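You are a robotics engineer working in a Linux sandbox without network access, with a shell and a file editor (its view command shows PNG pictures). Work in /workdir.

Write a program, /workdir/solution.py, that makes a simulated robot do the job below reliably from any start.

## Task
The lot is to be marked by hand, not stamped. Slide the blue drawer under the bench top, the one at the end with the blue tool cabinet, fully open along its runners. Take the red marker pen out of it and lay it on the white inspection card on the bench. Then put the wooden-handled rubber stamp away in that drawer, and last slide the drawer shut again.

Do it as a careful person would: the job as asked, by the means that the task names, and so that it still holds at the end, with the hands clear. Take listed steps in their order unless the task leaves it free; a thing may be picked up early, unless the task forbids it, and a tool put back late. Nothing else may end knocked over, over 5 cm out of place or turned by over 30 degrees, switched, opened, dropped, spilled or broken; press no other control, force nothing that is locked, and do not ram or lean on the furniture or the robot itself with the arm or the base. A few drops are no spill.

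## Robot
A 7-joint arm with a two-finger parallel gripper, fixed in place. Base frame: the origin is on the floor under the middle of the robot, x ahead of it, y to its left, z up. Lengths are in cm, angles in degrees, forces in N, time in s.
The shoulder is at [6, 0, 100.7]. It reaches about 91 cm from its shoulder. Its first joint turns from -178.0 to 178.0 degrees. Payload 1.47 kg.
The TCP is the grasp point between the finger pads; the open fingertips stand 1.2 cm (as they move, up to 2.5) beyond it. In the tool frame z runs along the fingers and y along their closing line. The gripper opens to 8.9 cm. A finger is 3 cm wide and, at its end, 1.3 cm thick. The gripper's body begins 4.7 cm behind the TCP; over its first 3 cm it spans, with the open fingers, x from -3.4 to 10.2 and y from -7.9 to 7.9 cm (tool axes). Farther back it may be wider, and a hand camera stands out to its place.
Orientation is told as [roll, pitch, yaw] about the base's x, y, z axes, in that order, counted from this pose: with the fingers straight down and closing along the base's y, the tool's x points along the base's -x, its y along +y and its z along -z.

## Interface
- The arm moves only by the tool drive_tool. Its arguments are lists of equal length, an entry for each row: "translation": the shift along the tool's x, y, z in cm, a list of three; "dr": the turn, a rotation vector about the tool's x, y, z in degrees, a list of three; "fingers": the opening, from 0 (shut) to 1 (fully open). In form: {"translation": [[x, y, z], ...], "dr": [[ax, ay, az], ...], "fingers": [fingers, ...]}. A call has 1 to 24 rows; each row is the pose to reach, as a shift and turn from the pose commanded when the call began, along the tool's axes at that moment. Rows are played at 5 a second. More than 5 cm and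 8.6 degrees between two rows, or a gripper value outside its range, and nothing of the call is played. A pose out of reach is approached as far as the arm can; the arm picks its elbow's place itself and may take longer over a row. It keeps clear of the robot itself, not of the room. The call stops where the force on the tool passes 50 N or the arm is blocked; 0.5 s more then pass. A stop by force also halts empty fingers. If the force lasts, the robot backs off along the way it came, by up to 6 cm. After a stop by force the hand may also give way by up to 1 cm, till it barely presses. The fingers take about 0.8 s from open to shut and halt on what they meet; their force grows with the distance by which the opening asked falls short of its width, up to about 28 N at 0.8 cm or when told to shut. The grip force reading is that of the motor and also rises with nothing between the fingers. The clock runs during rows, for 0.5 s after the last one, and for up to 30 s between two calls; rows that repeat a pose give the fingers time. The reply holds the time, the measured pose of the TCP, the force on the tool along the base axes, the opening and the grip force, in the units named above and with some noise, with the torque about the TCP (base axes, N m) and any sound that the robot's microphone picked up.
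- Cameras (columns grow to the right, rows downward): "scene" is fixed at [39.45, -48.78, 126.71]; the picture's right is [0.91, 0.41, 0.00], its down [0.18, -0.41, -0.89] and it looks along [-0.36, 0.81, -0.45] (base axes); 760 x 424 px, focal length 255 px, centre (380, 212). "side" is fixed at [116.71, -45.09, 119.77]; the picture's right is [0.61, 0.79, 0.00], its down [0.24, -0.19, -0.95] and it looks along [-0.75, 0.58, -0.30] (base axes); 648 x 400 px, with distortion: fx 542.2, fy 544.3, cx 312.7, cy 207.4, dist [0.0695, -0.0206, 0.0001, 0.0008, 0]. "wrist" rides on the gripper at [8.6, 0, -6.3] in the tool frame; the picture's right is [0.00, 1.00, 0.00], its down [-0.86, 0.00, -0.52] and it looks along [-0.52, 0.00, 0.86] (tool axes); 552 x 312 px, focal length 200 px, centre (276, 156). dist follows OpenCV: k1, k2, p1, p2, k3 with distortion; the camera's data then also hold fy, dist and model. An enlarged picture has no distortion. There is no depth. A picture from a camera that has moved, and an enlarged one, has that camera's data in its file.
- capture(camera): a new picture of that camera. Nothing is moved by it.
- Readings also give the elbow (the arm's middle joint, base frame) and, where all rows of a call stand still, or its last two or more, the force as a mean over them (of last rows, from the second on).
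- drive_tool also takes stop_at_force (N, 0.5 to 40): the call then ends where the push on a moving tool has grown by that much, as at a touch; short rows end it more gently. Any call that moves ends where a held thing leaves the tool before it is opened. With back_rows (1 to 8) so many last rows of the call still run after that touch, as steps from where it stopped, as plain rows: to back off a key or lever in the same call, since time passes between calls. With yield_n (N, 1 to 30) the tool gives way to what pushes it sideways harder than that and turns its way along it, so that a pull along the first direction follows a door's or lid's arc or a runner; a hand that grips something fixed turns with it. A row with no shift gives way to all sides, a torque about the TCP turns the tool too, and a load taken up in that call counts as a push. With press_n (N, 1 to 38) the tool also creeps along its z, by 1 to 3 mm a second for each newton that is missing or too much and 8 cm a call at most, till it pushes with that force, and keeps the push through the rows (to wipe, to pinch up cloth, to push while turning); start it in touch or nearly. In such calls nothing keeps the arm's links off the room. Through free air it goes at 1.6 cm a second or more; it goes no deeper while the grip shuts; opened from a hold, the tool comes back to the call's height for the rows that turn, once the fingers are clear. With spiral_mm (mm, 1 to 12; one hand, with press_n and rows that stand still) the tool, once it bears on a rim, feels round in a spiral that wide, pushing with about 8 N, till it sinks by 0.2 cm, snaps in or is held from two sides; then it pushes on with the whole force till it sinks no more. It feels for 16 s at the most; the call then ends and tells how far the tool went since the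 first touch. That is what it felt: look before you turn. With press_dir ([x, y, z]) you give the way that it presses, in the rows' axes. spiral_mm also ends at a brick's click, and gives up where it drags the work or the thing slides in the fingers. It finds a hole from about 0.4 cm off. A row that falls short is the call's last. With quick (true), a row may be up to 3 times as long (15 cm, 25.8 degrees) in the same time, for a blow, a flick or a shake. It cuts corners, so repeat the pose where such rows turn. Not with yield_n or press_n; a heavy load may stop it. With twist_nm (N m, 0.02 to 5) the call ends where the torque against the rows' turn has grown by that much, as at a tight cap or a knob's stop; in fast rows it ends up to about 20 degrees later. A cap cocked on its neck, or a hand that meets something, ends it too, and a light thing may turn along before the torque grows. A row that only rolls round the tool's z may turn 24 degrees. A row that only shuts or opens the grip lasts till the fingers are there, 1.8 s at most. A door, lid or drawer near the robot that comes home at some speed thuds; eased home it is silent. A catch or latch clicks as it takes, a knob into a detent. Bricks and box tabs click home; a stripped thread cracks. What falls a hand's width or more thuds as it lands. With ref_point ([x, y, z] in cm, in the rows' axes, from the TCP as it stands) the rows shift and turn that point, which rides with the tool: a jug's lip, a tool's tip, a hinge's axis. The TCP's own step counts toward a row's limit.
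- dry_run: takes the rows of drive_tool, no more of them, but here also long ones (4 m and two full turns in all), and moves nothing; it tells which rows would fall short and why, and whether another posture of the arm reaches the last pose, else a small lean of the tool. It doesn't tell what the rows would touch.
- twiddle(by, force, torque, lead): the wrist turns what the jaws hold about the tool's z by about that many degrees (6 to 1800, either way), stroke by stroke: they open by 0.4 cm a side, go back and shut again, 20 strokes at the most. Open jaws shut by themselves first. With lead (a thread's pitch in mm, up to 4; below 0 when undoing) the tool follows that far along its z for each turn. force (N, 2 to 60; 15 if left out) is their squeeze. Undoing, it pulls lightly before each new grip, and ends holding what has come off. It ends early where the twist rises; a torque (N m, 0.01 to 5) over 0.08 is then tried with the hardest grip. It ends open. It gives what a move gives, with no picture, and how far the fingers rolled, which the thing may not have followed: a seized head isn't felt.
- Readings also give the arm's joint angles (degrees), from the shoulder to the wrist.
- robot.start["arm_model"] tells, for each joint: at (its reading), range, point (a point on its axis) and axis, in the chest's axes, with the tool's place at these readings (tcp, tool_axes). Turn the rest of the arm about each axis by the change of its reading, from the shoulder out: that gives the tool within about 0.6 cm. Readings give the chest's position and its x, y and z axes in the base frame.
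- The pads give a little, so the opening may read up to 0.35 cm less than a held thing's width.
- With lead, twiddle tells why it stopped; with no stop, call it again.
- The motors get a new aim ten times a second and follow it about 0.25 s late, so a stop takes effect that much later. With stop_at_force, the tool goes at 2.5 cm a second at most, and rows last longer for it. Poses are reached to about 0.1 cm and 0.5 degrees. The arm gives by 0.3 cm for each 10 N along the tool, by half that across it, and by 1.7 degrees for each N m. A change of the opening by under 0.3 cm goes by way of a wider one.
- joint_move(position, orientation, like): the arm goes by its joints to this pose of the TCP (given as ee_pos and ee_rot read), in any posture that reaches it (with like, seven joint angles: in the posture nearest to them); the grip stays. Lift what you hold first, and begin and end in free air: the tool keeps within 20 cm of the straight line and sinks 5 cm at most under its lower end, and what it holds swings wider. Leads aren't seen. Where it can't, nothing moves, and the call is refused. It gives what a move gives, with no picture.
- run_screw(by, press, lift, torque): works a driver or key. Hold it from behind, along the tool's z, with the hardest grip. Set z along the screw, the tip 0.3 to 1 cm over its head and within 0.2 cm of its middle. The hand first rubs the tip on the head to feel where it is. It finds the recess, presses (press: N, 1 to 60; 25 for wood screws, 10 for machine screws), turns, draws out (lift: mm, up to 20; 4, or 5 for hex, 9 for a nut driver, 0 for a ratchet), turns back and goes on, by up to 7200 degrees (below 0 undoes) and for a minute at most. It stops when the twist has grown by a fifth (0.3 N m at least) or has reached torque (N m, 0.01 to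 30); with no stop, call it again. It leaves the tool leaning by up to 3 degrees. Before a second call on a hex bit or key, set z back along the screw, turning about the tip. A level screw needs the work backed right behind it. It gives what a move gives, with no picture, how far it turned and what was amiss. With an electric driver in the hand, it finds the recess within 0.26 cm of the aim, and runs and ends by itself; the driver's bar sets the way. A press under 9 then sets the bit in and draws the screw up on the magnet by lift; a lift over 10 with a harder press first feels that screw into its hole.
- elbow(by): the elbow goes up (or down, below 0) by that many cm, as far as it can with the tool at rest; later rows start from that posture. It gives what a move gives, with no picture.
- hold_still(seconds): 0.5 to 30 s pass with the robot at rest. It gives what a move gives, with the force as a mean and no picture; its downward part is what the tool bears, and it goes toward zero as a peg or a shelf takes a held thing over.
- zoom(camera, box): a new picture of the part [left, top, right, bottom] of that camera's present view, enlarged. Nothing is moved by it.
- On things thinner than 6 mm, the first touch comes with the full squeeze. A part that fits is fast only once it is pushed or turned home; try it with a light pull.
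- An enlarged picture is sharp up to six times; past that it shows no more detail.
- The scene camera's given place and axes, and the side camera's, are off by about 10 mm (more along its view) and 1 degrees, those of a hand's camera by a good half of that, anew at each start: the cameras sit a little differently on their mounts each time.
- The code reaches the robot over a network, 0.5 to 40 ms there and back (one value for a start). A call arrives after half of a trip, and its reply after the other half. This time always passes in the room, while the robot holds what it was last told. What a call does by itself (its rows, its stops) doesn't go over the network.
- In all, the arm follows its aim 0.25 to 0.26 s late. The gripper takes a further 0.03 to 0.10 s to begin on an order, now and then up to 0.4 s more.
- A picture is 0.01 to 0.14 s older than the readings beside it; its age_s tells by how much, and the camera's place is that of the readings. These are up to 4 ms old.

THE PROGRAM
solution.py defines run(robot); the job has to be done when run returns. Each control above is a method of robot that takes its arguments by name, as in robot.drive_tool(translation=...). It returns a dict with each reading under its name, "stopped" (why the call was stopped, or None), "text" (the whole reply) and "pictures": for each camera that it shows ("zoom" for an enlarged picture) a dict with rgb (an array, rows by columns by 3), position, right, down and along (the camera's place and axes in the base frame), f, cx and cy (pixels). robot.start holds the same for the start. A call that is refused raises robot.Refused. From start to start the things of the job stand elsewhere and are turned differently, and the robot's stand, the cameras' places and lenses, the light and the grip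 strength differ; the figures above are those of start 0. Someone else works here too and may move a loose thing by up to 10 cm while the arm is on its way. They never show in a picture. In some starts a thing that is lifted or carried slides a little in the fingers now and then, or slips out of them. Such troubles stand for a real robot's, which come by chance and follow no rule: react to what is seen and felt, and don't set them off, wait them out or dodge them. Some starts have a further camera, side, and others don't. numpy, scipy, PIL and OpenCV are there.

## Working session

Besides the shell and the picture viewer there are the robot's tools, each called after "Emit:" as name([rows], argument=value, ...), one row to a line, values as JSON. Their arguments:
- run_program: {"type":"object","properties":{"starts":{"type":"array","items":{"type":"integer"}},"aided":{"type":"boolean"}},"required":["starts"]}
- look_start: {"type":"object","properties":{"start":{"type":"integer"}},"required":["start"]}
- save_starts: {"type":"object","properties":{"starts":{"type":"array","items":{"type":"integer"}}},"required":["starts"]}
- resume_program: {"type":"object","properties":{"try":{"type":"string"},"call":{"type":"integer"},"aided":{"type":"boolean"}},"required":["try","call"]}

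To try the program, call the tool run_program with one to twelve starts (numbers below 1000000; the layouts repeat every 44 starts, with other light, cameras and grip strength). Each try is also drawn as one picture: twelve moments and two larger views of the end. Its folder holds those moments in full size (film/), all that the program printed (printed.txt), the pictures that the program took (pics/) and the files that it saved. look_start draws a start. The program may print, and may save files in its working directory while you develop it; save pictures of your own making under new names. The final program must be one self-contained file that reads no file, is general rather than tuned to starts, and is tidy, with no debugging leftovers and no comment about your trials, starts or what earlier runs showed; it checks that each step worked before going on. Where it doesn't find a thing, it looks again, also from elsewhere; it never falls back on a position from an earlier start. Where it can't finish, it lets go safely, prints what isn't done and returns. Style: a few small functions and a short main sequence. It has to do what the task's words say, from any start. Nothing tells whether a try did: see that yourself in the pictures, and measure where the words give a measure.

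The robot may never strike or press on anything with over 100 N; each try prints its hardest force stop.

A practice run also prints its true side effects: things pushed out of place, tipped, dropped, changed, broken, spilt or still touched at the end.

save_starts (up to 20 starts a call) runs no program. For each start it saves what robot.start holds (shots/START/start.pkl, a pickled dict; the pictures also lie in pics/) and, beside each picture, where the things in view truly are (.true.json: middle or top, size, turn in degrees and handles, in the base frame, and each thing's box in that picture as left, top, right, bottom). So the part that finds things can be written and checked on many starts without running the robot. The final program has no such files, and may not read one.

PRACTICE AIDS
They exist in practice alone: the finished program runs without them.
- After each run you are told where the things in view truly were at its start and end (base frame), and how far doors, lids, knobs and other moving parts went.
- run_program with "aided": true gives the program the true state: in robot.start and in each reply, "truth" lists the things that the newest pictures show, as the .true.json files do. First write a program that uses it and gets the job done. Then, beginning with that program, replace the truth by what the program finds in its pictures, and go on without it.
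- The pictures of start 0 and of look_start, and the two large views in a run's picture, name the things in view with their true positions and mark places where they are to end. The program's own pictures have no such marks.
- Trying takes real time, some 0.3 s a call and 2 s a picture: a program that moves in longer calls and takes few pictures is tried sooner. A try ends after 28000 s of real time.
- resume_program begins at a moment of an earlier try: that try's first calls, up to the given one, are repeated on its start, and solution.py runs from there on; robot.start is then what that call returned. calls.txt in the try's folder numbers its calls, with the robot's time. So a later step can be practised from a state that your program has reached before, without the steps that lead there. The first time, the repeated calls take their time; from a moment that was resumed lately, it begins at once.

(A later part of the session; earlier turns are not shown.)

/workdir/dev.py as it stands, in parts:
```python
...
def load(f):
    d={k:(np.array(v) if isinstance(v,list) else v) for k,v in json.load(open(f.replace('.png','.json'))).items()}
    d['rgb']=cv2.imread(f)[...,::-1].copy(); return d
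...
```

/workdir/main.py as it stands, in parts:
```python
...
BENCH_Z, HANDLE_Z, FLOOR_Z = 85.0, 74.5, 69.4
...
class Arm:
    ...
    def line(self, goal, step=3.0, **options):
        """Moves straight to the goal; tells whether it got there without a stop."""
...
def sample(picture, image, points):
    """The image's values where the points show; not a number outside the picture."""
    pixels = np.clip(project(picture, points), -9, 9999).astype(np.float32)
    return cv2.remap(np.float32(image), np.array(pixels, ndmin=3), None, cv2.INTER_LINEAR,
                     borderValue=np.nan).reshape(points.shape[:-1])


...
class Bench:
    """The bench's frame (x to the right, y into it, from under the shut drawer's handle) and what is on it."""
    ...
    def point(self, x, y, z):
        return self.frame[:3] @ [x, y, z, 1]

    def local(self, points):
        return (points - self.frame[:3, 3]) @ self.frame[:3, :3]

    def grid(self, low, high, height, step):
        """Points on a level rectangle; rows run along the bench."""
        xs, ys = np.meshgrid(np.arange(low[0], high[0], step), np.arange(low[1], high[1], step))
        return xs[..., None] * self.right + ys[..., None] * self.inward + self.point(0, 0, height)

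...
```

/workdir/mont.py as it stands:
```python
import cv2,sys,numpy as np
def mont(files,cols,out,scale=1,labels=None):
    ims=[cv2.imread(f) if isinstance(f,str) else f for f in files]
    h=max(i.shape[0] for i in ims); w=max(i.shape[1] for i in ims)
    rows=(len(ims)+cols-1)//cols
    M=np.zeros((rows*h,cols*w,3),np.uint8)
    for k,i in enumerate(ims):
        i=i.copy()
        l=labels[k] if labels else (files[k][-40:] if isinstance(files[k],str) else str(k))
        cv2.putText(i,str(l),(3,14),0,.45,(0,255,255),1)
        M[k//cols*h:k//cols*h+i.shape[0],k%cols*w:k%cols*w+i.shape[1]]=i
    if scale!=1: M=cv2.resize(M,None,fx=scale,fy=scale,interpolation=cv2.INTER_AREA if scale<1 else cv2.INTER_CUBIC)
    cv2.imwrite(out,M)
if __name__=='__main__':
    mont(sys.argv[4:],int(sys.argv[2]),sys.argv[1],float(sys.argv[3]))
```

```bash
cd /workdir && sed -n 780,1200p main.py; cat harness.py
```

```text
    grasps = bench.frame @ np.array([backed(pose((along, -bench.out, HANDLE_Z), turn(X, tilt) @ hand_axes(side, swing)), 1.2)
                                     for side, tilt, swing, along in options])
    awkward = np.array([(swing / 60) ** 2 + (along / 12) ** 2 + (tilt - 58) ** 2 / 2000 for _, tilt, swing, along in options])
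    free = arm.clearance(grasps, BAR_OPENING)
    costs = np.where(free > 0.1, awkward + np.maximum(0, 0.8 - free), np.inf)
    for share in (1, 0.75, 0.5, 0.25):
        reach = bench.out + share * (goal - bench.out)
        ends = shifted(grasps, (bench.out - reach) * bench.inward)
        _, index, joints = arm.model.choose(np.stack([backed(grasps, 7), grasps, ends, backed(ends, 6)], 1), costs)
        if joints is not None:
            return grasps[index], joints, reach
    raise Trouble("the drawer's handle is out of reach")


def slide_drawer(arm, goal):
    """Slides the drawer by its handle till it is felt to meet the stop at that end of its runners."""
    bench = arm.bench
    way = bench.inward * (1 if goal < bench.out else -1)
    for _ in range(6):
        grasp, joints, reach = handle_grasp(arm, goal)
        arm.fingers(BAR_OPENING)
        if not arm.travel(joints):
            continue
        arm.line(grasp, 2, stop_at_force=6)
        arm.fingers(0, yield_n=3)
        at_stop = False
        if abs(arm.gap - BAR_WIDTH) < 0.45:
            begin = arm.tool
            arm.line(shifted(begin, max(0, abs(reach - bench.out) - 1.6) * way), 2, yield_n=5)
            at_stop = reach == goal and not arm.line(shifted(arm.tool, 3.5 * way), 0.15, stop_at_force=10) and arm.gap > 0.7
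            bench.out -= (arm.tool - begin)[:3, 3] @ bench.inward
        arm.fingers(BAR_OPENING)
        arm.line(backed(arm.tool, 6))
        if at_stop and abs(bench.out - goal) < 1.5:
            bench.out = goal
            return
    raise Trouble("the drawer does not slide to its stop")


def open_drawer(arm):
    handle = sight_handle(arm)
    if handle is None:
        raise Trouble("I cannot see the drawer's handle")
    arm.bench.set_frame(handle, arm.bench.inward)
    slide_drawer(arm, RUNNER_LENGTH)


def shut_drawer(arm):
    for _ in range(3):
        slide_drawer(arm, 0)
        handle = sight_handle(arm)
        if handle is None:
            raise Trouble("I cannot see whether the drawer is shut")
        arm.bench.out = -arm.bench.local(handle)[1]
        if arm.bench.out < 0.7:
            return
    raise Trouble("the drawer does not stay shut")


# ---------------------------------------------------------------- planning a pick and a place

def grasps_on(shape):
    """Tool poses that grip the shape, in its frame, and how awkward each is."""
    grasps, costs = [], []
    tips = np.r_[fingertips(shape.grip_width), fingertips(shape.opening)]
    for yaw, pitch, roll, place in itertools.product(shape.grip_yaws, (-25, -12, 0, 12, 25, 38, 48, 58),
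                                                     shape.grip_rolls, shape.grip_places):
        grasp = backed(pose((place, 0, shape.grip_height), hand_axes(yaw, pitch, roll)), 1.0)
        grasps.append(shifted(grasp, max(0, -apply(grasp, tips)[:, 2].min()) * pad_upward(grasp) / pad_upward(grasp)[2]))
        costs.append((pitch / 55) ** 2 + 1.5 * (roll / 14) ** 2 + (place / 5) ** 2)
    return np.array(grasps), np.array(costs)


def tight(clearance):
    return np.where(clearance > 0.2, np.maximum(0, 1 - clearance / 1.5) + 0.3 * np.maximum(0, 1 - clearance / 4), np.inf)


def stretch(tools):
    distance = np.linalg.norm(backed(tools, 24.7)[..., :3, 3] - SHOULDER, axis=-1)
    return np.where(distance < 72, ramp(distance, 66, 72) ** 2, np.inf)


def way_in(tools):
    """The poses above the bench's height, hovering and in place, by which the hand comes to a grip."""
    hover = withdrawn(tools, 10)
    return np.stack([at_least(hover, BENCH_Z + 7), hover, tools], -3)


def pick_costs(arm, thing, picks):
    """How close the hand comes to the walls and the other things when it grips in these poses."""
    opening, path = thing.shape.opening, way_in(picks)
    poses = np.concatenate([path, np.stack([withdrawn(picks, 4), shifted(picks, 4 * UP), shifted(picks, 9 * UP)], 1)], 1)
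    tips = apply(picks, fingertips(opening))
    room = np.where(tips[..., 2] < thing.level + 2.5, arm.bench.room(thing.level, tips, thing), 9).min(1)
    return tight(arm.clearance(poses, opening, besides=thing).min(1)) + 3 * ramp(room, 1.0, 0.3) + stretch(picks)


def carry_paths(bench, start, ends, grasps, heights):
    """Tool paths that lift a thing, carry it over the bench and the drawer only, set it down and leave it."""
    lifted, above = at_least(np.broadcast_to(start, ends.shape), heights[:, None]), at_least(ends, heights[:, None])
    a, b = bench.local(lifted[:, :3, 3]), bench.local(above[:, :3, 3])
    via, crossing = between(lifted, above, 0.5), (a[:, 1] - 3) * (b[:, 1] - 3) < 0
    edge = a[crossing] + (b - a)[crossing] * (3 - a[crossing, 1:2]) / (b - a)[crossing, 1:2]
    via[crossing, :3, 3] = apply(bench.frame, np.clip(edge, [-14, -99, 0], [14, 99, 200]))
    tools = np.stack([lifted, via, above, ends], 1) @ grasps[:, None]
    return np.concatenate([tools, withdrawn(tools[:, -1:], 8)], 1)


def carry_costs(arm, thing, grasps, paths):
    """How close the hand and the thing come to anything on these paths."""
    shares = (0.0, 0.25, 0.5, 0.75)
    tools = np.stack([between(paths[:, leg], paths[:, leg + 1], share) for leg in range(4) for share in shares], 1)
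    body = apply(tools[:, :13] @ np.linalg.inv(grasps)[:, None], outline(*thing.shape.size[:2], 1.8))
    return tight(np.minimum(arm.clearance(tools, thing.shape.opening, besides=thing).min(1),
                            arm.bench.distance(body, thing).min((1, 2))))


def plan_move(arm, thing, goals, held=None):
    """The best grasp, carrying path and first posture that take the thing to one of the goals; None if there is none."""
    ends, end_costs = goals
    if held is None:
        start, (grasps, costs) = thing.frame, grasps_on(thing.shape)
        costs = costs + pick_costs(arm, thing, start @ grasps)
    else:
        start, grasps, costs = arm.tool @ np.linalg.inv(held), held[None], np.zeros(1)
    spin = np.linalg.norm(spin_between(start, ends), axis=1)
    way = np.linalg.norm(ends[:, :2, 3] - start[:2, 3], axis=1)
    guesses = (costs[:, None] + end_costs + spin / 250 + way / 100 + 0.6 * ramp(way + spin / 6, 0, 3)
               + stretch(ends @ grasps[:, None]))[..., None] + [0, 0.4]
    order, best = np.argsort(guesses, None)[:np.isfinite(guesses).sum()], (np.inf, None)
    for batch in np.split(order, range(250, len(order), 250))[:12] if len(order) else ():
        if best[0] < guesses.flat[batch[0]] + 0.8:
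            break
        which, end, high = np.unravel_index(batch, guesses.shape)
        paths = carry_paths(arm.bench, start, ends[end], grasps[which], BENCH_Z + 3.5 + 7 * high)
        lead = way_in(start @ grasps[which]) if held is None else np.broadcast_to(arm.tool, paths[:, :1].shape)
        total, index, joints = arm.model.choose(np.concatenate([lead, paths], 1),
                                                guesses.flat[batch] + carry_costs(arm, thing, grasps[which], paths),
                                                None if held is None else arm.joints)
        if total < best[0]:
            best = (total, (grasps[which[index]], paths[index], joints))
    return best[1]


def spots(places, costs, yaws):
    """Goal frames at these places in each of the yaws, with their costs."""
    frames = np.array([pose(place, turn(UP, yaw)) for place in places for yaw in yaws]).reshape(-1, 4, 4)
    return frames, np.repeat(costs, len(yaws))


def bench_spots(bench, thing):
    """Free places on the bench top, in easy reach, where the thing can be put down and gripped afresh."""
    places = bench.grid((-36, 11), (24, 26), BENCH_Z, 6).reshape(-1, 3)
    costs = np.abs(np.linalg.norm(places - SHOULDER, axis=1) - 58) / 25 + 3 * ramp(bench.room(BENCH_Z, places, thing), 9, 4)
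    best = np.argsort(costs)[:8]
    frames, costs = spots(places[best], costs[best], range(0, 360, 30))
    sideways = np.cross(frames[:, :3, 0], unit((frames[:, :3, 3] - SHOULDER) * [1, 1, 0]))[:, 2]
    return frames, costs + 3.5 + sideways ** 2


def card_spots(card):
    """The middle of the card, best along its length."""
    yaws = np.arange(0, 360, 15)
    frames, _ = spots([card.place + 0.1 * UP], [0], yaws + bearing(card.frame[:3, 0]))
    return frames, 0.7 * np.sin(np.radians(yaws)) ** 2


def drawer_spots(bench, thing):
    """Places on the drawer's floor, best where there is most room."""
    (left, front), (right, back) = bench.extent(FLOOR_Z)
    places = bench.grid((left + 6, front + 6), (right - 5, back - 6), FLOOR_Z, 2.5).reshape(-1, 3)
    return spots(places, 3 * ramp(bench.room(FLOOR_Z, places, thing), 6, 2) ** 2, range(0, 360, 30))


# ---------------------------------------------------------------- picking and placing

def pick_up(arm, thing, grasp, joints):
    """Comes over the thing, looks again and grips it; returns the grasp that it has, or None."""
    shape, frame, planned = thing.shape, thing.frame, thing.frame @ grasp
    arm.fingers(shape.opening)
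    if not (arm.travel(joints) and arm.line(withdrawn(planned, 10))):
        return None
    if look(arm, thing) and thing.shape is shape:
        pick = shifted(planned, thing.place - frame[:3, 3]) if shape is STAMP else thing.frame @ grasp
        if apart(planned, pick) < 2.5 and np.isfinite(pick_costs(arm, thing, pick[None])[0]):
            arm.line(withdrawn(pick, 10))
            arm.line(withdrawn(pick, 3.5), 2)
            arm.line(withdrawn(pick, -0.15), 0.5, stop_at_force=3)
            if arm.tool[2, 3] < pick[2, 3] + 0.7:
                arm.fingers(0)
                if -0.5 < arm.gap - shape.grip_width < 0.45:
                    return np.linalg.inv(thing.frame) @ pick
                arm.fingers(shape.opening)
            thing.shapes.append(thing.shapes.pop(thing.shapes.index(shape)))
            arm.line(withdrawn(arm.tool, 10), 2)
    arm.line(at_least(arm.tool, BENCH_Z + 7))
    return None


def carry(arm, thing, path):
    """Moves the thing along the path; tells whether it is still in the fingers."""
    for goal in path:
        for _ in range(3):
            if apart(arm.tool, goal) > 0.3 and arm.gap > thing.shape.grip_width / 2:
                arm.line(goal, 2.5)
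        if arm.gap < thing.shape.grip_width / 2:
            return False
        if apart(arm.tool, goal) > 2.5:
            raise Trouble(f"the way with the {thing.name} is blocked")
    return True


def let_go(arm, opening):
    arm.fingers(opening)
    arm.load = np.zeros((0, 3))
    arm.line(withdrawn(arm.tool, 8), 2)
    arm.line(at_least(arm.tool, BENCH_Z + 9))


def put_down(arm, thing, grasp, goals, others):
    """Carries the thing over its goal, looks whether that still holds, and lowers it till it touches."""
    arm.load = apply(np.linalg.inv(grasp), dots(*zip(*thing.shape.box)))
    for attempt in range(5):
        plan = plan_move(arm, thing, goals(), grasp)
        if plan is None:
            raise Trouble(f"there is no way to put the {thing.name} down")
        path = plan[1]
        if attempt and (apart(arm.tool, path[2]) < 2.5 or attempt == 4):
            if carry(arm, thing, [path[2], shifted(path[3], 2.5 * UP)]):
                arm.line(shifted(path[3], -0.8 * UP), 0.4, stop_at_force=3)
                thing.frame = path[3] @ np.linalg.inv(grasp)
            break
        if not carry(arm, thing, path[:3]):
            break
        look(arm, *others)
    let_go(arm, thing.shape.opening)


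def roll_inward(arm, marker):
    """Rolls the marker away from the drawer's wall under the shut fingertips, to make room for a grip."""
    bench = arm.bench
    way = marker.frame[:3, 1] * np.sign(marker.frame[:3, 1] @ (bench.point(0, -14, FLOOR_Z) - marker.place))
    options = list(itertools.product((0, 180), (-20, -10, 0, 10, 20), (-12, 0, 12), (-3, 0, 3), (-0.6, 0.1, 0.8)))
    touches = np.array([backed(pose(marker.place + 1.8 * UP + along * marker.frame[:3, 0] - lead * way,
                                    hand_axes(bearing(way) + side, pitch, roll)), finger_reach(0))
                        for side, pitch, roll, along, lead in options])
    costs = np.array([(pitch / 25) ** 2 + (roll / 15) ** 2 + (along / 5) ** 2 - lead for _, pitch, roll, along, lead in options])
    paths = np.concatenate([way_in(touches), shifted(touches, 3 * way)[:, None]], 1)
    _, index, joints = arm.model.choose(paths, costs + 2 * tight(arm.clearance(paths, 0).min(1)))
    if joints is None:
        raise Trouble("the marker is out of reach")
    arm.fingers(0)
    if arm.travel(joints) and arm.line(shifted(touches[index], 8 * UP)):
        before = marker.frame
        if look(arm, marker) and apart(before, marker.frame) < 2:
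            touch = shifted(touches[index], marker.place - before[:3, 3])
            arm.line(shifted(touch, 2 * UP), 2)
            arm.line(shifted(touch, -0.7 * UP), 0.4, stop_at_force=2)
            arm.line(shifted(arm.tool, min(4, (options[index][4] + 1.3) / 0.45) * way), 0.3, press_n=3)
            arm.line(shifted(arm.tool, 8 * UP), 1.5)
        arm.line(at_least(arm.tool, BENCH_Z + 9))


def bring(arm, thing, goals, is_there, others):
    """Picks and places the thing, if need be by way of the bench top, till it is seen to lie where it belongs."""
    def all_goals():
        return tuple(np.concatenate(part) for part in zip(goals(), bench_spots(arm.bench, thing)))

    for _ in range(12):
        locate(arm, thing)
        if is_there():
            return
        plan = plan_move(arm, thing, all_goals())
        if plan is None and thing.shape is MARKER and thing.level == FLOOR_Z:
            roll_inward(arm, thing)
        elif plan is None:
            raise Trouble(f"the {thing.name} is out of reach")
        else:
            grasp = pick_up(arm, thing, plan[0], plan[2])
            if grasp is not None:
                put_down(arm, thing, grasp, all_goals, others)
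    raise Trouble(f"the {thing.name} does not stay in its place")


def lies_on(arm, marker, card):
    """Whether the marker, as last seen, lies well within the card."""
    if marker.level != BENCH_Z:
        return False
    locate(arm, card)
    return (np.abs((marker.place - card.place) @ card.frame[:3, :2]) < (3.0, 2.0)).all()


def give_up(arm):
    """Sets down whatever the hand holds, opens it and lifts it clear."""
    if len(arm.load):
        arm.line(at_least(shifted(arm.tool, -30 * UP), FLOOR_Z), 0.5, stop_at_force=3)
    if arm.opening == 0:
        let_go(arm, min(FULL_GAP, arm.gap + 1.5))


def run(robot):
    arm = Arm(robot)
    card, marker, stamp = Thing("card", [CARD], (BENCH_Z,)), Thing("marker", [MARKER]), Thing("stamp", [STAMP, FALLEN_STAMP])
    to_do = ["open the drawer", "lay the marker on the card", "put the stamp in the drawer", "shut the drawer"]
    try:
        calibrate(arm, find_bench(arm))
        arm.bench.things = [stamp]
        locate(arm, card, stamp)
        open_drawer(arm)
        to_do.pop(0)
        bring(arm, marker, lambda: card_spots(card), lambda: lies_on(arm, marker, card), [card, stamp])
        to_do.pop(0)
        bring(arm, stamp, lambda: drawer_spots(arm.bench, stamp), lambda: stamp.level == FLOOR_Z, [])
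        to_do.pop(0)
        shut_drawer(arm)
        print("The job is done.")
    except (Trouble, robot.Refused) as reason:
        give_up(arm)
        print(f"Stopped because {reason}. Not done: {', '.join(to_do)}.")


# ================= dev harness (not part of the final program)
import pickle, time, traceback
np.set_printoptions(precision=2, suppress=True, linewidth=200)
_T = {}; _L = []; _S = {}
_NAME = {"card": "inspection card", "marker": "marker pen", "stamp": "rubber stamp"}
def _log(*a):
    with open('log.txt', 'a') as f: print('%5.0f' % _S['arm'].reading['clock'], *a, file=f)
class _Robot:
    def __init__(s, r): s._r = r; s.start = r.start; s.Refused = r.Refused
    def __getattr__(s, n):
        def call(**k):
            try: r = getattr(s._r, n)(**k)
            except s.Refused as e:
                _log('  REFUSED', n, str(e)[:150]); raise
            for t in r.get('truth', []): _T[t['name']] = t
            if r.get('stopped'): _log('  stop', n, {a: b for a, b in k.items() if a not in ('translation', 'dr', 'fingers', 'like')}, str(r['stopped'])[:110], r.get('ft_force'), r.get('finger_gap'))
            ex = [l for l in r.get('text', '').split('\n') if any(w in l.lower() for w in ('sound', 'thud', 'short', 'heard'))]
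            if ex and n in ('drive_tool', 'joint_move'): _log('  text', ' / '.join(ex)[:200])
            return r
        return call
_init = Arm.__init__
def _i(s, r): _S['arm'] = s; _init(s, r)
Arm.__init__ = _i
def _loc(p): return _S['arm'].bench.local(p).round(1)
def _ori(t):
    z = t[:3, 2]; return 'tilt %.0f' % np.degrees(np.arccos(min(1, -z[2])))
_bm = best_match
def best_match(picture, maps, bench, thing):
    r = _bm(picture, maps, bench, thing); t = _T.get(_NAME[thing.name]); a = _S['arm']
    e = '' if t is None or r[2] is None else 'err %s %.0f tilt %s' % (((r[2][:3, 3] - t['centre']) @ bench.frame[:3, :2]).round(2), (bearing(r[2][:3, 0]) - t['yaw'] + 90) % 180 - 90, t['tilt'])
    _log('  see#%d' % len(_L), thing.name, 'f%.0f' % picture['f'], '%.2f' % r[0], 'FALLEN' if r[1] is FALLEN_STAMP else '', '' if r[2] is None else '%s yaw %.0f' % (_loc(r[2][:3, 3]), bearing(r[2][:3, 0] @ bench.frame[:3, :3])), e)
    _L.append(dict(picture=picture, name=thing.name, score=r[0], frame=r[2], tool=a.tool, gap=a.gap, load=a.load, out=bench.out, bench=bench.frame, wood=bench.wood, truth=t, clutter=dict(bench.clutter)))
    return r
def _wrap(name, show):
    f = globals()[name]
    def g(*a, **k):
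        t0 = time.process_time(); r = f(*a, **k); _log(name, show(r, *a, **k), '(%.0fs)' % (time.process_time() - t0)); return r
    globals()[name] = g
def _hd(r, arm):
    t = _T.get('right bench drawer'); return r if r is None or t is None else 'err %s dir %.2f' % ((r - t['handles'][0]) @ arm.bench.frame[:3, :3], (bearing(arm.bench.inward) + 22.5) % 45 - 22.5)
_wrap('sight_handle', _hd)
_bar = bar_middle
def bar_middle(p, b, n):
    _H.append((p, b.frame, n, _T.get('right bench drawer'))); pickle.dump(_H, open('handles.pkl', 'wb')); return _bar(p, b, n)
_H = []
_wrap('mount_error', lambda r, p, b: '%s doubt %.3f n%d' % (r[0], r[1], len(p)))
_wrap('bench_direction', lambda r, a, p: '%.1f n%d' % (bearing(r), len(p)))
_wrap('find_bench', lambda r, a: 'n%d shoulder %s' % (len(r), _loc(SHOULDER)))
_wrap('handle_grasp', lambda r, a, g: 'out %.1f reach %.1f %s j %s' % (a.bench.out, r[2], _ori(r[0]), r[1].round()))
_wrap('slide_drawer', lambda r, a, g: 'done')
_wrap('plan_move', lambda r, a, t, g, h=None: None if r is None else '%s %s grasp %s %s -> %s carry z %.0f' % (t.name, 'held' if h is not None else '', r[0][:3, 3].round(1), _ori(r[0]), _loc((r[1][3] @ np.linalg.inv(r[0]))[:3, 3]), (r[1][1] @ np.linalg.inv(r[0]))[2, 3]))
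_wrap('pick_up', lambda r, a, *k: '%s gap %.2f' % (r is not None, a.gap))
_wrap('carry', lambda r, a, *k: '%s gap %.2f at %s' % (r, a.gap, _loc(a.tool[:3, 3])))
_wrap('roll_inward', lambda r, *k: '')
_wrap('give_up', lambda r, *k: '')
_run = run
def run(robot):
    try: _run(_Robot(robot))
    except Exception: _log(traceback.format_exc()); print(traceback.format_exc()[-300:])
    finally: pickle.dump(_L, open('looks.pkl', 'wb'))
```

Emit:
run_program(starts=[0,2,3,4,5,6], aided=true)

```text
start 0: the program ran to its end; ended at 189 s after 122 calls; force stops 0; side effects: none; picture: runs/011_start0/film.png
truly, at the start (base frame, cm): right bench drawer middle [62.0, 51.5, 72.6], slid to 0.0 (shut 0.0, open 38.0); inspection card middle [41.4, 39.3, 85.1], turned -74.0 degrees; rubber stamp middle [37.0, 48.6, 88.9], turned 0.0 degrees
truly, at the end (base frame, cm): right bench drawer middle [62.0, 51.5, 72.6], slid to 0.0 (shut 0.0, open 38.0); marker pen middle [41.5, 39.5, 86.2], turned -29.0 degrees; inspection card middle [41.5, 39.6, 85.1], turned -75.0 degrees; rubber stamp middle [46.4, 53.3, 73.3], turned -5.0 degrees; pen middle [50.0, 45.9, 69.9], turned -8.0 degrees
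truly, parts that move: right bench drawer slides from 0 (shut) to 380 (open) mm: 0 at the start, 0 to 380 on the way, 0 at the end; parts scale tare button slides from 0 (shut) to 2 (open) mm: -0 at the start, -0 to -0 on the way, -0 at the end
The job is done.

start 2: the program ran to its end; ended at 166 s after 96 calls; force stops 0; side effects: none; picture: runs/011_start2/film.png
truly, at the start (base frame, cm): right bench drawer middle [94.4, -7.4, 72.6], slid to 0.0 (shut 0.0, open 38.0); inspection card middle [86.3, -3.2, 85.1], turned -97.0 degrees; rubber stamp middle [84.3, 22.6, 88.9], turned -3.0 degrees
truly, at the end (base frame, cm): right bench drawer middle [94.4, -7.4, 72.6], slid to 0.0 (shut 0.0, open 38.0); marker pen middle [86.1, -3.3, 86.1], turned 37.0 degrees; inspection card middle [86.2, -3.2, 85.1], turned -97.0 degrees; rubber stamp middle [86.3, 3.1, 73.3], turned 32.0 degrees; pen middle [91.1, -7.7, 69.9], turned -53.0 degrees
truly, parts that move: right bench drawer slides from 0 (shut) to 380 (open) mm: 0 at the start, 0 to 380 on the way, 0 at the end; parts scale tare button slides from 0 (shut) to 2 (open) mm: -0 at the start, -0 to -0 on the way, -0 at the end
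The job is done.

start 3: the program ran to its end; ended at 196 s after 124 calls; force stops 0; side effects: none; picture: runs/011_start3/film.png
truly, at the start (base frame, cm): right bench drawer middle [62.0, 51.5, 72.6], slid to 0.0 (shut 0.0, open 38.0); inspection card middle [60.3, 65.5, 85.1], turned 3.0 degrees; rubber stamp middle [46.1, 63.2, 88.9], turned 49.0 degrees
truly, at the end (base frame, cm): right bench drawer middle [62.0, 51.5, 72.6], slid to -0.0 (shut 0.0, open 38.0); marker pen middle [60.4, 65.7, 86.1], turned 63.0 degrees; inspection card middle [60.3, 65.5, 85.1], turned 3.0 degrees; rubber stamp middle [64.0, 53.4, 73.3], turned 62.0 degrees; masking tape middle [74.0, 47.0, 70.6], turned 0.0 degrees; pen middle [56.7, 49.0, 69.9], turned -8.0 degrees
truly, parts that move: right bench drawer slides from 0 (shut) to 380 (open) mm: 0 at the start, 0 to 380 on the way, -0 at the end
The job is done.

start 4: the program ran to its end; ended at 88 s after 53 calls; force stops 0; side effects: none; picture: runs/011_start4/film.png
truly, at the start (base frame, cm): right bench drawer middle [61.5, -52.0, 72.6], slid to 0.0 (shut 0.0, open 38.0); inspection card middle [56.6, -65.9, 85.1], turned 126.0 degrees; rubber stamp middle [74.0, -16.6, 88.9], turned 16.0 degrees
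truly, at the end (base frame, cm): right bench drawer middle [23.5, -52.0, 72.6], slid to 38.0 (shut 0.0, open 38.0); marker pen middle [56.5, -66.5, 86.1], turned -50.0 degrees; inspection card middle [56.7, -65.9, 85.1], turned 126.0 degrees; rubber stamp middle [74.0, -16.6, 88.9], turned 16.0 degrees; bench drawer right top [30.0, -52.0, 69.4], turned -90.0 degrees; ruler middle [33.0, -52.0, 69.5], turned -88.0 degrees; microfibre cloth middle [84.2, -69.2, 85.3]; insulating tape middle [42.0, -39.0, 70.3], turned -90.0 degrees
truly, parts that move: right bench drawer slides from 0 (shut) to 380 (open) mm: 0 at the start, 0 to 380 on the way, 380 at the end; parts scale tare button slides from 0 (shut) to 2 (open) mm: -0 at the start, -0 to -0 on the way, -0 at the end
Stopped because the stamp is out of reach. Not done: put the stamp in the drawer, shut the drawer.

start 5: the program ran to its end; ended at 180 s after 120 calls; force stops 0; side effects: none; picture: runs/011_start5/film.png
truly, at the start (base frame, cm): right bench drawer middle [80.3, -7.4, 72.6], slid to 0.0 (shut 0.0, open 38.0); inspection card middle [69.9, -6.8, 85.1], turned 101.0 degrees; rubber stamp middle [63.9, 5.0, 88.9], turned -118.0 degrees
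truly, at the end (base frame, cm): right bench drawer middle [80.3, -7.4, 72.6], slid to 0.0 (shut 0.0, open 38.0); marker pen middle [69.9, -6.8, 86.2], turned -110.0 degrees; inspection card middle [69.9, -6.8, 85.1], turned 101.0 degrees; rubber stamp middle [70.7, 4.9, 73.3], turned -107.0 degrees; pen middle [75.4, -6.1, 69.9], turned -53.0 degrees
truly, parts that move: right bench drawer slides from 0 (shut) to 380 (open) mm: 0 at the start, 0 to 380 on the way, 0 at the end
The job is done.

start 6: the program ran to its end; ended at 184 s after 121 calls; force stops 0; side effects: none; picture: runs/011_start6/film.png
truly, at the start (base frame, cm): right bench drawer middle [80.3, -7.4, 72.6], slid to 0.0 (shut 0.0, open 38.0); inspection card middle [57.9, -2.6, 85.1], turned -144.0 degrees; rubber stamp middle [68.7, -5.8, 88.9], turned -33.0 degrees
truly, at the end (base frame, cm): right bench drawer middle [80.3, -7.4, 72.6], slid to -0.0 (shut 0.0, open 38.0); marker pen middle [58.3, -2.4, 86.1], turned 50.0 degrees; inspection card middle [58.0, -2.6, 85.1], turned -144.0 degrees; rubber stamp middle [65.3, 0.0, 73.3], turned -4.0 degrees
truly, parts that move: right bench drawer slides from 0 (shut) to 380 (open) mm: 0 at the start, 0 to 380 on the way, -0 at the end
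The job is done.
```

```bash
cd /workdir && cat runs/011_start4/log.txt; echo; cat runs/011_start0/log.txt
```

```text
    0 bench_direction 0.6 n1 (0s)
    2 find_bench n2 shoulder [-51.3 -35.2 100.7] (1s)
   14 mount_error [-0.14  0.06  0.3   0.36  0.13  0.37] doubt 0.014 n4 (2s)
   14   see#0 card f200 0.99  [15.  14.9 85. ] yaw -144 err [ 0.05 -0.04] 0 tilt 0
   14   see#1 card f433 0.99  [15.1 15.  85. ] yaw -143 err [0.18 0.05] 1 tilt 0
   14   see#2 stamp f200 0.54  [-34.4  32.   85. ] yaw 103 err [-0.05 -0.27] -3 tilt 0
   14   see#3 stamp f998 0.69  [-34.4  32.1  85. ] yaw 113 err [-0.05 -0.12] 7 tilt 0
   21 sight_handle err [ 1.32 -0.19  0.  ] dir -0.05 (1s)
   21 handle_grasp out 0.0 reach 38.0 tilt 58 j [-79.  40.   1. 104.  78.  57. -47.] (1s)
   35   stop drive_tool {'stop_at_force': 10} stopped in row 20: the force on the tool changed by as much as was asked; the commanded pose now lies on the r [0.7, -2.8, 2.2] 1.16
   42 slide_drawer done (1s)
   42   see#4 marker f200 0.00   
   46   see#5 marker f200 0.60  [-13.6 -26.5  69.4] yaw -10 err [-0.16  0.2 ] 0 tilt 0
   46   see#6 marker f375 0.77  [-13.5 -26.5  69.4] yaw -10 err [-0.09  0.24] -0 tilt 0
   46 plan_move marker  grasp [1.4 0.3 3.2] tilt 39 -> [12.7 15.2 85.1] carry z 88 (3s)
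   58   see#7 marker f200 1.02  [-13.5 -26.6  69.4] yaw -10 err [-0.06  0.15] -0 tilt 0
   60   stop drive_tool {'stop_at_force': 3} stopped in row 8: the force on the tool changed by as much as was asked; the commanded pose now lies on the ro [-0.4, 0.0, 0.7] 3.04
   64 pick_up True gap 1.78 (1s)
   64 plan_move marker held grasp [1.4 0.3 3.2] tilt 39 -> [12.7 15.2 85.1] carry z 88 (1s)
   73 carry True gap 1.78 at [13.6 16.2 91.6] (0s)
   73   see#8 card f200 0.15  [35.5 23.4 85. ] yaw 69 err [22.96  8.19] 33 tilt 0
   73   see#9 stamp f200 0.32  [35.4  6.1 85. ] yaw -85 err [ 72.11 -26.49] -11 tilt 0
   73   see#10 stamp f584 0.34 FALLEN [36.5 10.9 85. ] yaw 99 err [ 73.21 -21.63] -7 tilt 0
   73 plan_move marker held grasp [1.4 0.3 3.2] tilt 39 -> [12.7 15.2 85.1] carry z 88 (1s)
   76 carry True gap 1.78 at [13.8 16.3 90.9] (0s)
   76   stop drive_tool {'stop_at_force': 3} stopped in row 9: the force on the tool changed by as much as was asked; the commanded pose now lies on the ro [-0.1, -0.3, 1.0] 1.78
   82   see#11 marker f200 0.92  [13.  15.1 85. ] yaw 40 err [-0.15  0.05] 0 tilt 18
   82   see#12 card f200 0.49  [12.8 15.3 85. ] yaw 38 err [ 0.21 -0.04] 2 tilt 0
   87   see#13 card f200 0.86  [12.7 15.3 85. ] yaw -143 err [0.16 0.05] 1 tilt 0
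   87   see#14 stamp f200 0.52 FALLEN [37.2 15.2 85. ] yaw 88 err [ 74.   -17.38] -18 tilt 0
   87   see#15 stamp f796 0.56 FALLEN [37.2 15.2 85. ] yaw 88 err [ 73.96 -17.39] -18 tilt 0
   87 plan_move None (0s)
   87 give_up  (0s)

    0 bench_direction 90.0 n1 (0s)
    6 find_bench n2 shoulder [-54.3 -31.5 100.7] (1s)
   14 mount_error [ 0.06 -0.38  0.5  -0.38 -0.06  0.09] doubt 0.019 n4 (1s)
   14   see#0 card f200 0.95  [-18.9   7.8  85. ] yaw 106 err [-0.05 -0.02] -0 tilt 0
   14   see#1 card f342 0.95  [-18.8   7.9  85. ] yaw -74 err [0.02 0.11] 0 tilt 0
   14   see#2 stamp f200 0.53  [-23.4  17.   85. ] yaw -2 err [-0.18 -0.19] -2 tilt 0
   14   see#3 stamp f836 0.70  [-23.3  16.9  85. ] yaw 177 err [-0.03 -0.25] -3 tilt 0
   20 sight_handle err [ 0.89 -0.17  0.  ] dir 0.10 (1s)
   20 handle_grasp out 0.0 reach 38.0 tilt 58 j [  6.  44.   1.  96.  72.  61. -44.] (1s)
   34   stop drive_tool {'stop_at_force': 10} stopped in row 20: the force on the tool changed by as much as was asked; the commanded pose now lies on the r [-3.1, 1.9, -1.2] 1.16
   41 slide_drawer done (1s)
   41   see#4 marker f200 0.00   
   45   see#5 marker f200 0.42  [-13.1 -29.4  69.4] yaw 5 err [-0.16  0.11] 0 tilt 0
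   45   see#6 marker f380 0.51  [-13.1 -29.5  69.4] yaw 4 err [-0.15  0.03] -0 tilt 0
   47   see#7 marker f200 0.63  [-13.1 -29.4  69.4] yaw 5 err [-0.11  0.1 ] 0 tilt 0
   47 plan_move None (0s)
   54   see#8 marker f200 0.96  [-13.1 -29.3  69.4] yaw 6 err [-0.19  0.25] 1 tilt 0
   55   stop drive_tool {'stop_at_force': 2} stopped in row 7: the force on the tool changed by as much as was asked; the commanded pose now lies on the ro [-0.3, -0.4, 0.3] 0.03
   63 roll_inward  (1s)
   63   see#9 marker f200 0.99  [-12.8 -28.9  69.4] yaw 5 err [-0.07  0.11] -0 tilt 36
   63 plan_move None (0s)
   68   see#10 marker f200 0.97  [-13.  -28.8  69.4] yaw 5 err [-0.23  0.16] -0 tilt 36
   69   stop drive_tool {'stop_at_force': 2} stopped in row 7: the force on the tool changed by as much as was asked; the commanded pose now lies on the ro [-0.5, -0.3, 0.2] 0.03
   78 roll_inward  (1s)
   78   see#11 marker f200 1.06  [-13.  -27.2  69.4] yaw 5 err [-0.06 -0.13] -1 tilt 144
   78 plan_move marker  grasp [-1.8  0.6  3.3] tilt 18 -> [-21.5   8.   85.1] carry z 88 (2s)
   86   see#12 marker f200 0.81  [-13.1 -27.3  69.4] yaw 5 err [-0.21 -0.19] -0 tilt 144
   88   stop drive_tool {'stop_at_force': 3} stopped in row 8: the force on the tool changed by as much as was asked; the commanded pose now lies on the ro [-0.2, -0.9, 0.8] 3.01
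   92 pick_up True gap 1.65 (0s)
   92 plan_move marker held grasp [-1.8  0.6  3.3] tilt 18 -> [-21.5   8.   85.1] carry z 88 (1s)
   92   stop drive_tool {} stopped in row 8: the held thing left the tool; the commanded pose is now the measured one [1.1, 0.4, 2.3] 0.02
   95 carry False gap 0.02 at [-15.  -26.5  90.5] (0s)
   98   see#13 marker f200 0.86  [-15.1 -27.9  69.4] yaw 5 err [-0.16  0.02] 0 tilt 72
   98   see#14 marker f308 0.90  [-15.1 -27.9  69.4] yaw 6 err [-0.16  0.03] 1 tilt 72
   98 plan_move marker  grasp [2.2 0.6 3.3] tilt 18 -> [-21.5   8.   85.1] carry z 88 (2s)
  104   see#15 marker f200 0.80  [-15.2 -27.9  69.4] yaw 6 err [-0.22 -0.03] 1 tilt 72
  107   stop drive_tool {'stop_at_force': 3} stopped in row 8: the force on the tool changed by as much as was asked; the commanded pose now lies on the ro [0.2, -0.7, 0.6] 3.02
  110 pick_up True gap 1.81 (1s)
  110 plan_move marker held grasp [2.2 0.6 3.3] tilt 18 -> [-21.5   8.   85.1] carry z 88 (1s)
  118 carry True gap 1.77 at [-19.1   7.4  91.7] (0s)
  118   see#16 card f200 0.58  [-21.8   8.1  85. ] yaw -76 err [-0.35  0.23] -1 tilt 0
  118   see#17 stamp f200 0.28 FALLEN [-23.1  13.7  85. ] yaw 96 err [ 2.76 -3.5 ] -84 tilt 0
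  118 plan_move marker held grasp [2.2 0.6 3.3] tilt 18 -> [-21.8   8.1  85.1] carry z 88 (0s)
  120 carry True gap 1.77 at [-19.7   7.5  91. ] (0s)
  120   stop drive_tool {'stop_at_force': 3} stopped in row 9: the force on the tool changed by as much as was asked; the commanded pose now lies on the ro [0.2, 0.1, -0.5] 1.81
  126   see#18 marker f200 0.86  [-21.8   8.2  85. ] yaw -28 err [-0.38  0.14] 1 tilt 72
  126   see#19 card f200 0.83  [-21.5   8.2  85. ] yaw 103 err [-0.12  0.02] -2 tilt 0
  126   see#20 stamp f200 0.30 FALLEN [-25.2  18.5  85. ] yaw -53 err [0.68 1.24] -53 tilt 0
  126   see#21 stamp f512 0.30 FALLEN [-26.1  16.8  85. ] yaw -4 err [-0.25 -0.45] -4 tilt 0
  132   see#22 stamp f200 0.53  [-25.9  17.1  85. ] yaw -13 err [-0.03 -0.11] -13 tilt 0
  132   see#23 stamp f622 0.71  [-25.9  17.   85. ] yaw 173 err [-0.05 -0.22] -6 tilt 0
  132 plan_move stamp  grasp [0.  0.  7.2] tilt 0 -> [-16.4 -16.2  69.4] carry z 88 (2s)
  140   see#24 stamp f200 0.50  [-25.9  17.1  85. ] yaw -174 err [-0.07 -0.08] 6 tilt 0
  140   see#25 stamp f489 0.58  [-26.   17.2  85. ] yaw 5 err [-0.09  0.  ] 6 tilt 0
  147 pick_up True gap 3.12 (1s)
  147 plan_move stamp held grasp [0.  0.  7.2] tilt 0 -> [-16.4 -16.2  69.4] carry z 88 (1s)
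  153 carry True gap 3.12 at [-16.4 -16.4  95.8] (0s)
  153 plan_move stamp held grasp [0.  0.  7.2] tilt 0 -> [-16.4 -16.2  69.4] carry z 89 (1s)
  157 carry True gap 3.12 at [-16.4 -16.2  79.1] (0s)
  157   stop drive_tool {'stop_at_force': 3} stopped in row 9: the force on the tool changed by as much as was asked; the commanded pose now lies on the ro [0.4, 0.7, 0.1] 3.12
  163   see#26 stamp f200 0.59  [-16.6 -16.3  69.4] yaw -3 err [-0.12 -0.18] 2 tilt 0
  163   see#27 stamp f630 0.76  [-16.6 -16.3  69.4] yaw 174 err [-0.11 -0.18] -0 tilt 0
  163 handle_grasp out 38.0 reach 0.0 tilt 58 j [-32.  61.   1.  64.  46.  93. -46.] (1s)
  179   stop drive_tool {'stop_at_force': 10} stopped in row 20: the force on the tool changed by as much as was asked; the commanded pose now lies on the r [2.7, 0.5, -1.3] 1.13
  179   text heard: thud
  186 slide_drawer done (1s)
  189 sight_handle err [ 0.51 -0.09  0.  ] dir 0.10 (1s)
```

View /workdir/runs/011_start4/film.png

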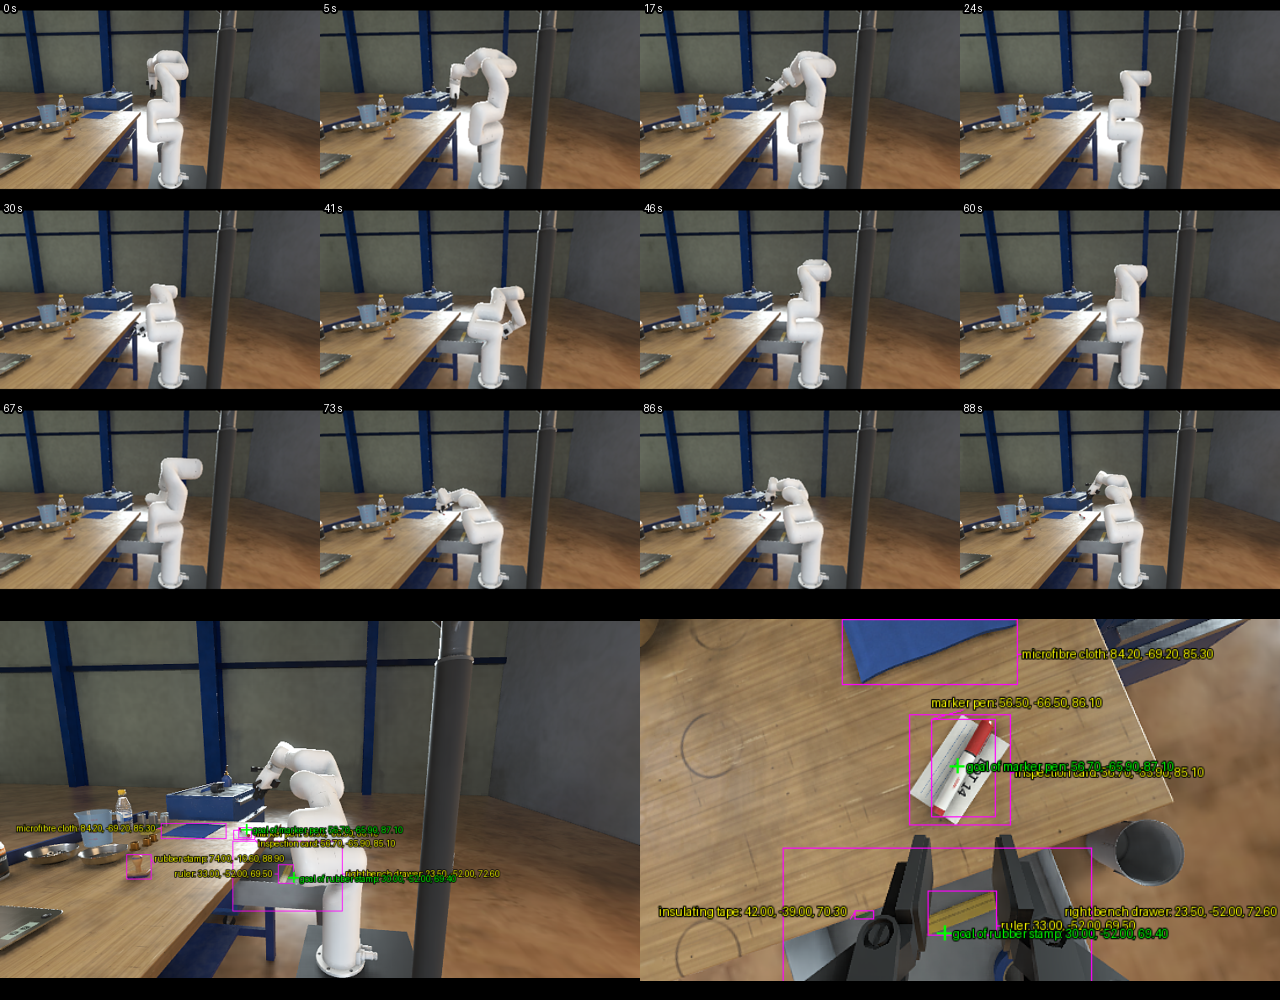

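```bash
cd /workdir && cat lk.py ev.py; python3 lk.py 011_start4:14,15 011_start0:24,25; grep -h sight_handle runs/011_*/log.txt; grep -h "thud" runs/011_*/log.txt
```

```text
# python3 lk.py RUN:i RUN:j ...  -> v/a.png (picture | maps), re-evaluated with main.py
import sys,pickle,types,time
exec(open('main.py').read())
from mont import mont
np.set_printoptions(precision=2,suppress=True,linewidth=170)
TH={'card':lambda:Thing('card',[CARD],(BENCH_Z,)),'marker':lambda:Thing('marker',[MARKER]),'stamp':lambda:Thing('stamp',[STAMP,FALLEN_STAMP])}
_c={}
def get(run,i):
    if run not in _c: _c[run]=pickle.load(open(f'runs/{run}/looks.pkl','rb'))
    return _c[run][i]
def setup(L):
    b=Bench(L['bench'][:3,3],L['bench'][:3,1]); b.out=L['out']; b.wood=L['wood']; b.clutter=dict(L['clutter'])
    return types.SimpleNamespace(tool=L['tool'],gap=L['gap'],load=L['load'],bench=b)
if __name__=='__main__':
    ims=[];lab=[]
    for a in sys.argv[1:]:
        run,ii=a.split(':')
        for i in ii.split(','):
            L=get(run,int(i)); arm=setup(L); p=L['picture']; m=colour_maps(p,arm); s,sh,f=best_match(p,m,arm.bench,TH[L['name']]())
            ch={'card':('paper','clutter','red'),'marker':('white','clutter','red'),'stamp':('purple','stamp','clutter')}[L['name']]
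            v=np.uint8(255*np.nan_to_num(np.dstack([m[c]*(.35 if c=='clutter' else .8) for c in ch]),nan=.3)); im=p['rgb'][...,::-1].copy()
            if f is not None:
                for c,w,P in sh.marks:
                    for u in project(p,apply(f,P)): cv2.circle(v,tuple(np.int32(u.round())),1,(0,0,255) if w<0 else (255,255,255),-1)
            e=(f[:3,3]-L['truth']['centre'])[:2] if f is not None and L['truth'] else ''
            ims+=[im,v]; lab+=[f'{run} #{i} {L["name"]}',f'{s:.2f} {e} {"FALLEN" if sh is FALLEN_STAMP else ""}']
    mont(ims,4,'v/a.png',.8,lab)
# python3 ev.py GLOB [name] : re-evaluate logged looks; prints the doubtful ones and statistics
import sys,glob; args=sys.argv[1:]; exec(open('lk.py').read().split("if __name__")[0])
from multiprocessing import Pool
def one(run):
    out=[]
    for i,L in enumerate(pickle.load(open(f'runs/{run}/looks.pkl','rb'))):
        if len(args)>1 and L['name']!=args[1] or L['truth'] is None: continue
        arm=setup(L); p=L['picture']; s,sh,f=best_match(p,colour_maps(p,arm),arm.bench,TH[L['name']]())
        if f is None: continue
        e=np.linalg.norm((f[:3,3]-L['truth']['centre'])[:2]); z=sh.detail*np.linalg.norm(f[:3,3]-p['position'])/200
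        out.append((L['name'],'final' if p['f']>201 or z<=1.5 else 'wide',s,e,sh is FALLEN_STAMP,L['truth']['tilt'],run,i,len(L['load'])>0))
    return out
R=sum(Pool(2).map(one,[f.split('/')[1] for f in sorted(glob.glob(f'runs/{args[0]}/looks.pkl'))]),[])
for n in ('card','marker','stamp'):
  for k in ('wide','final'):
    r=[x for x in R if x[:2]==(n,k)]
    if not r: continue
    lim=(4,.28) if k=='wide' else (.9,.55)
    g=np.array([x[2:4] for x in r if x[3]<lim[0]]).reshape(-1,2)
    if len(g): print(n,k,len(g),'score pct',np.percentile(g[:,0],[0,10,50]),'err',np.percentile(g[:,1],[50,90,100]))
    print('    off:',' '.join('%s:%d(%.2f,%.1f%s%s)'%(x[6],x[7],x[2],x[3],',F' if x[4] else '',',held' if x[8] else '') for x in r if (x[3]>=lim[0] and x[2]>lim[1]-.08) or (k=='final' and x[2]>.55 and x[4]!=(x[5]>45) and n=='stamp')))
   20 sight_handle err [ 0.89 -0.17  0.  ] dir 0.10 (1s)
  189 sight_handle err [ 0.51 -0.09  0.  ] dir 0.10 (1s)
   32 sight_handle err [0.82 0.02 0.  ] dir 0.05 (1s)
  166 sight_handle err [1.32 0.01 0.  ] dir 0.05 (1s)
   21 sight_handle err [ 0.92 -0.02  0.  ] dir -0.05 (1s)
  196 sight_handle err [ 0.6  -0.04  0.  ] dir -0.05 (1s)
   21 sight_handle err [ 1.32 -0.19  0.  ] dir -0.05 (1s)
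   17 sight_handle err [ 0.79 -0.08  0.  ] dir -0.05 (1s)
  180 sight_handle err [ 0.79 -0.06  0.  ] dir -0.05 (1s)
   17 sight_handle err [1.04 0.14 0.  ] dir -0.35 (1s)
  184 sight_handle err [1.58 0.19 0.  ] dir -0.35 (1s)
  179   text heard: thud
  187   text heard: thud
  169   text heard: thud
```

View /workdir/v/a.png

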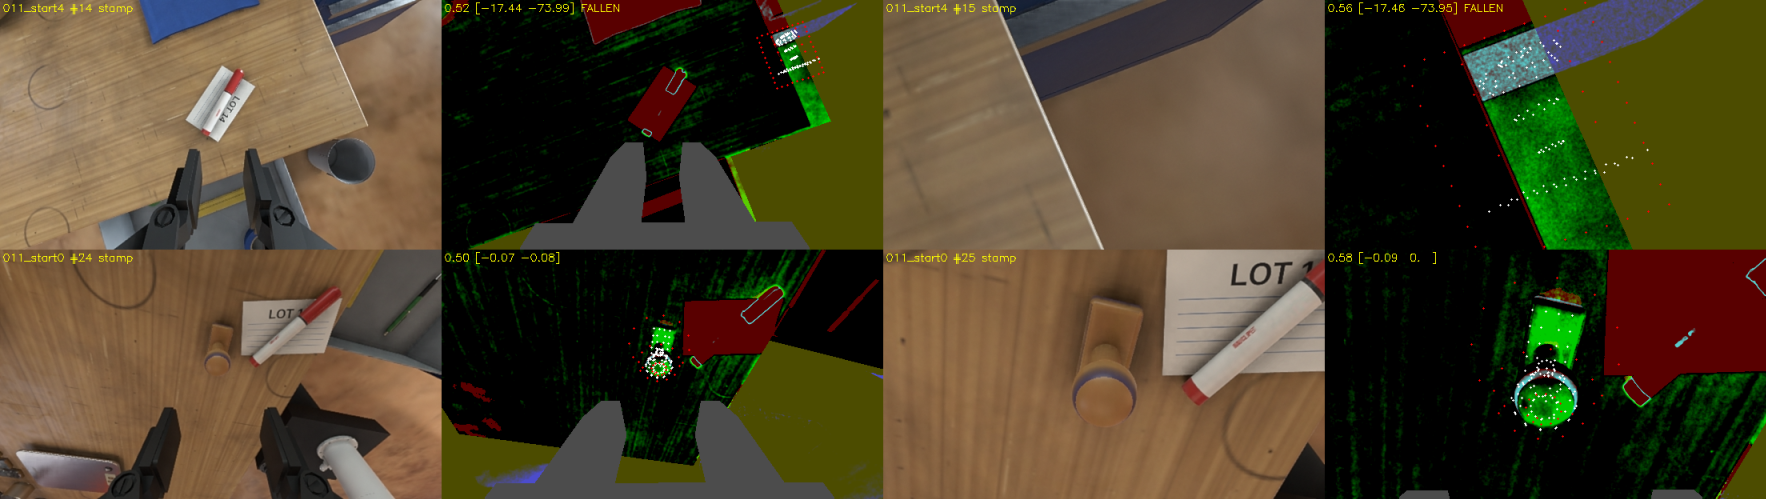

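```bash
cd /workdir && cat > t20.py <<'E'
import sys,glob; exec(open('lk.py').read().split("if __name__")[0])
ims=[];lab=[]
for f in sorted(glob.glob('runs/011_*/handles.pkl')):
    run=f.split('/')[1]
    for p,fr,n,t in pickle.load(open(f,'rb'))[:2]:
        b=Bench(np.array(t['handles'][0]),fr[:3,1])
        g=b.grid((-14,-2),(14,4),HANDLE_Z,0.05)
        im=np.uint8(np.nan_to_num(np.dstack([sample(p,p['rgb'][...,c],g) for c in (2,1,0)])))[::-1].copy()
        for x in (-10,0,10): cv2.line(im,(int((x+14)*20),0),(int((x+14)*20),15),(0,255,255))
        cv2.line(im,(0,80),(20,80),(0,255,255))
        ims.append(im); lab.append(run+' '+str(b.local(p['position']).round()))
mont(ims,3,'v/a.png',1,lab)
ims=[];lab=[]
for f in sorted(glob.glob('runs/011_*/looks.pkl')):
    run=f.split('/')[1]; t=pickle.load(open(f.replace('looks','handles'),'rb'))[0][3]
    best=None
    for L in pickle.load(open(f,'rb')):
        p=L['picture']; b=Bench(np.array(t['handles'][0]),L['bench'][:3,1]); g=b.grid((10,-5),(60,45),BENCH_Z,0.125)
        im=np.dstack([sample(p,p['rgb'][...,c],g) for c in (2,1,0)]); s=np.isfinite(im[:200,100:300]).mean()/np.linalg.norm(p['position']-b.point(35,10,85))
        if best is None or s>best[0]: best=(s,im)
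    im=np.uint8(np.nan_to_num(best[1]))[::-1].copy()
    for x in (30,35,40): cv2.line(im,((x-10)*8,330),((x-10)*8,400),(0,255,255))
    ims.append(im); lab.append(run)
mont(ims,3,'v/b.png',1,lab)
E
python3 t20.py
```

```text
(no output)
```

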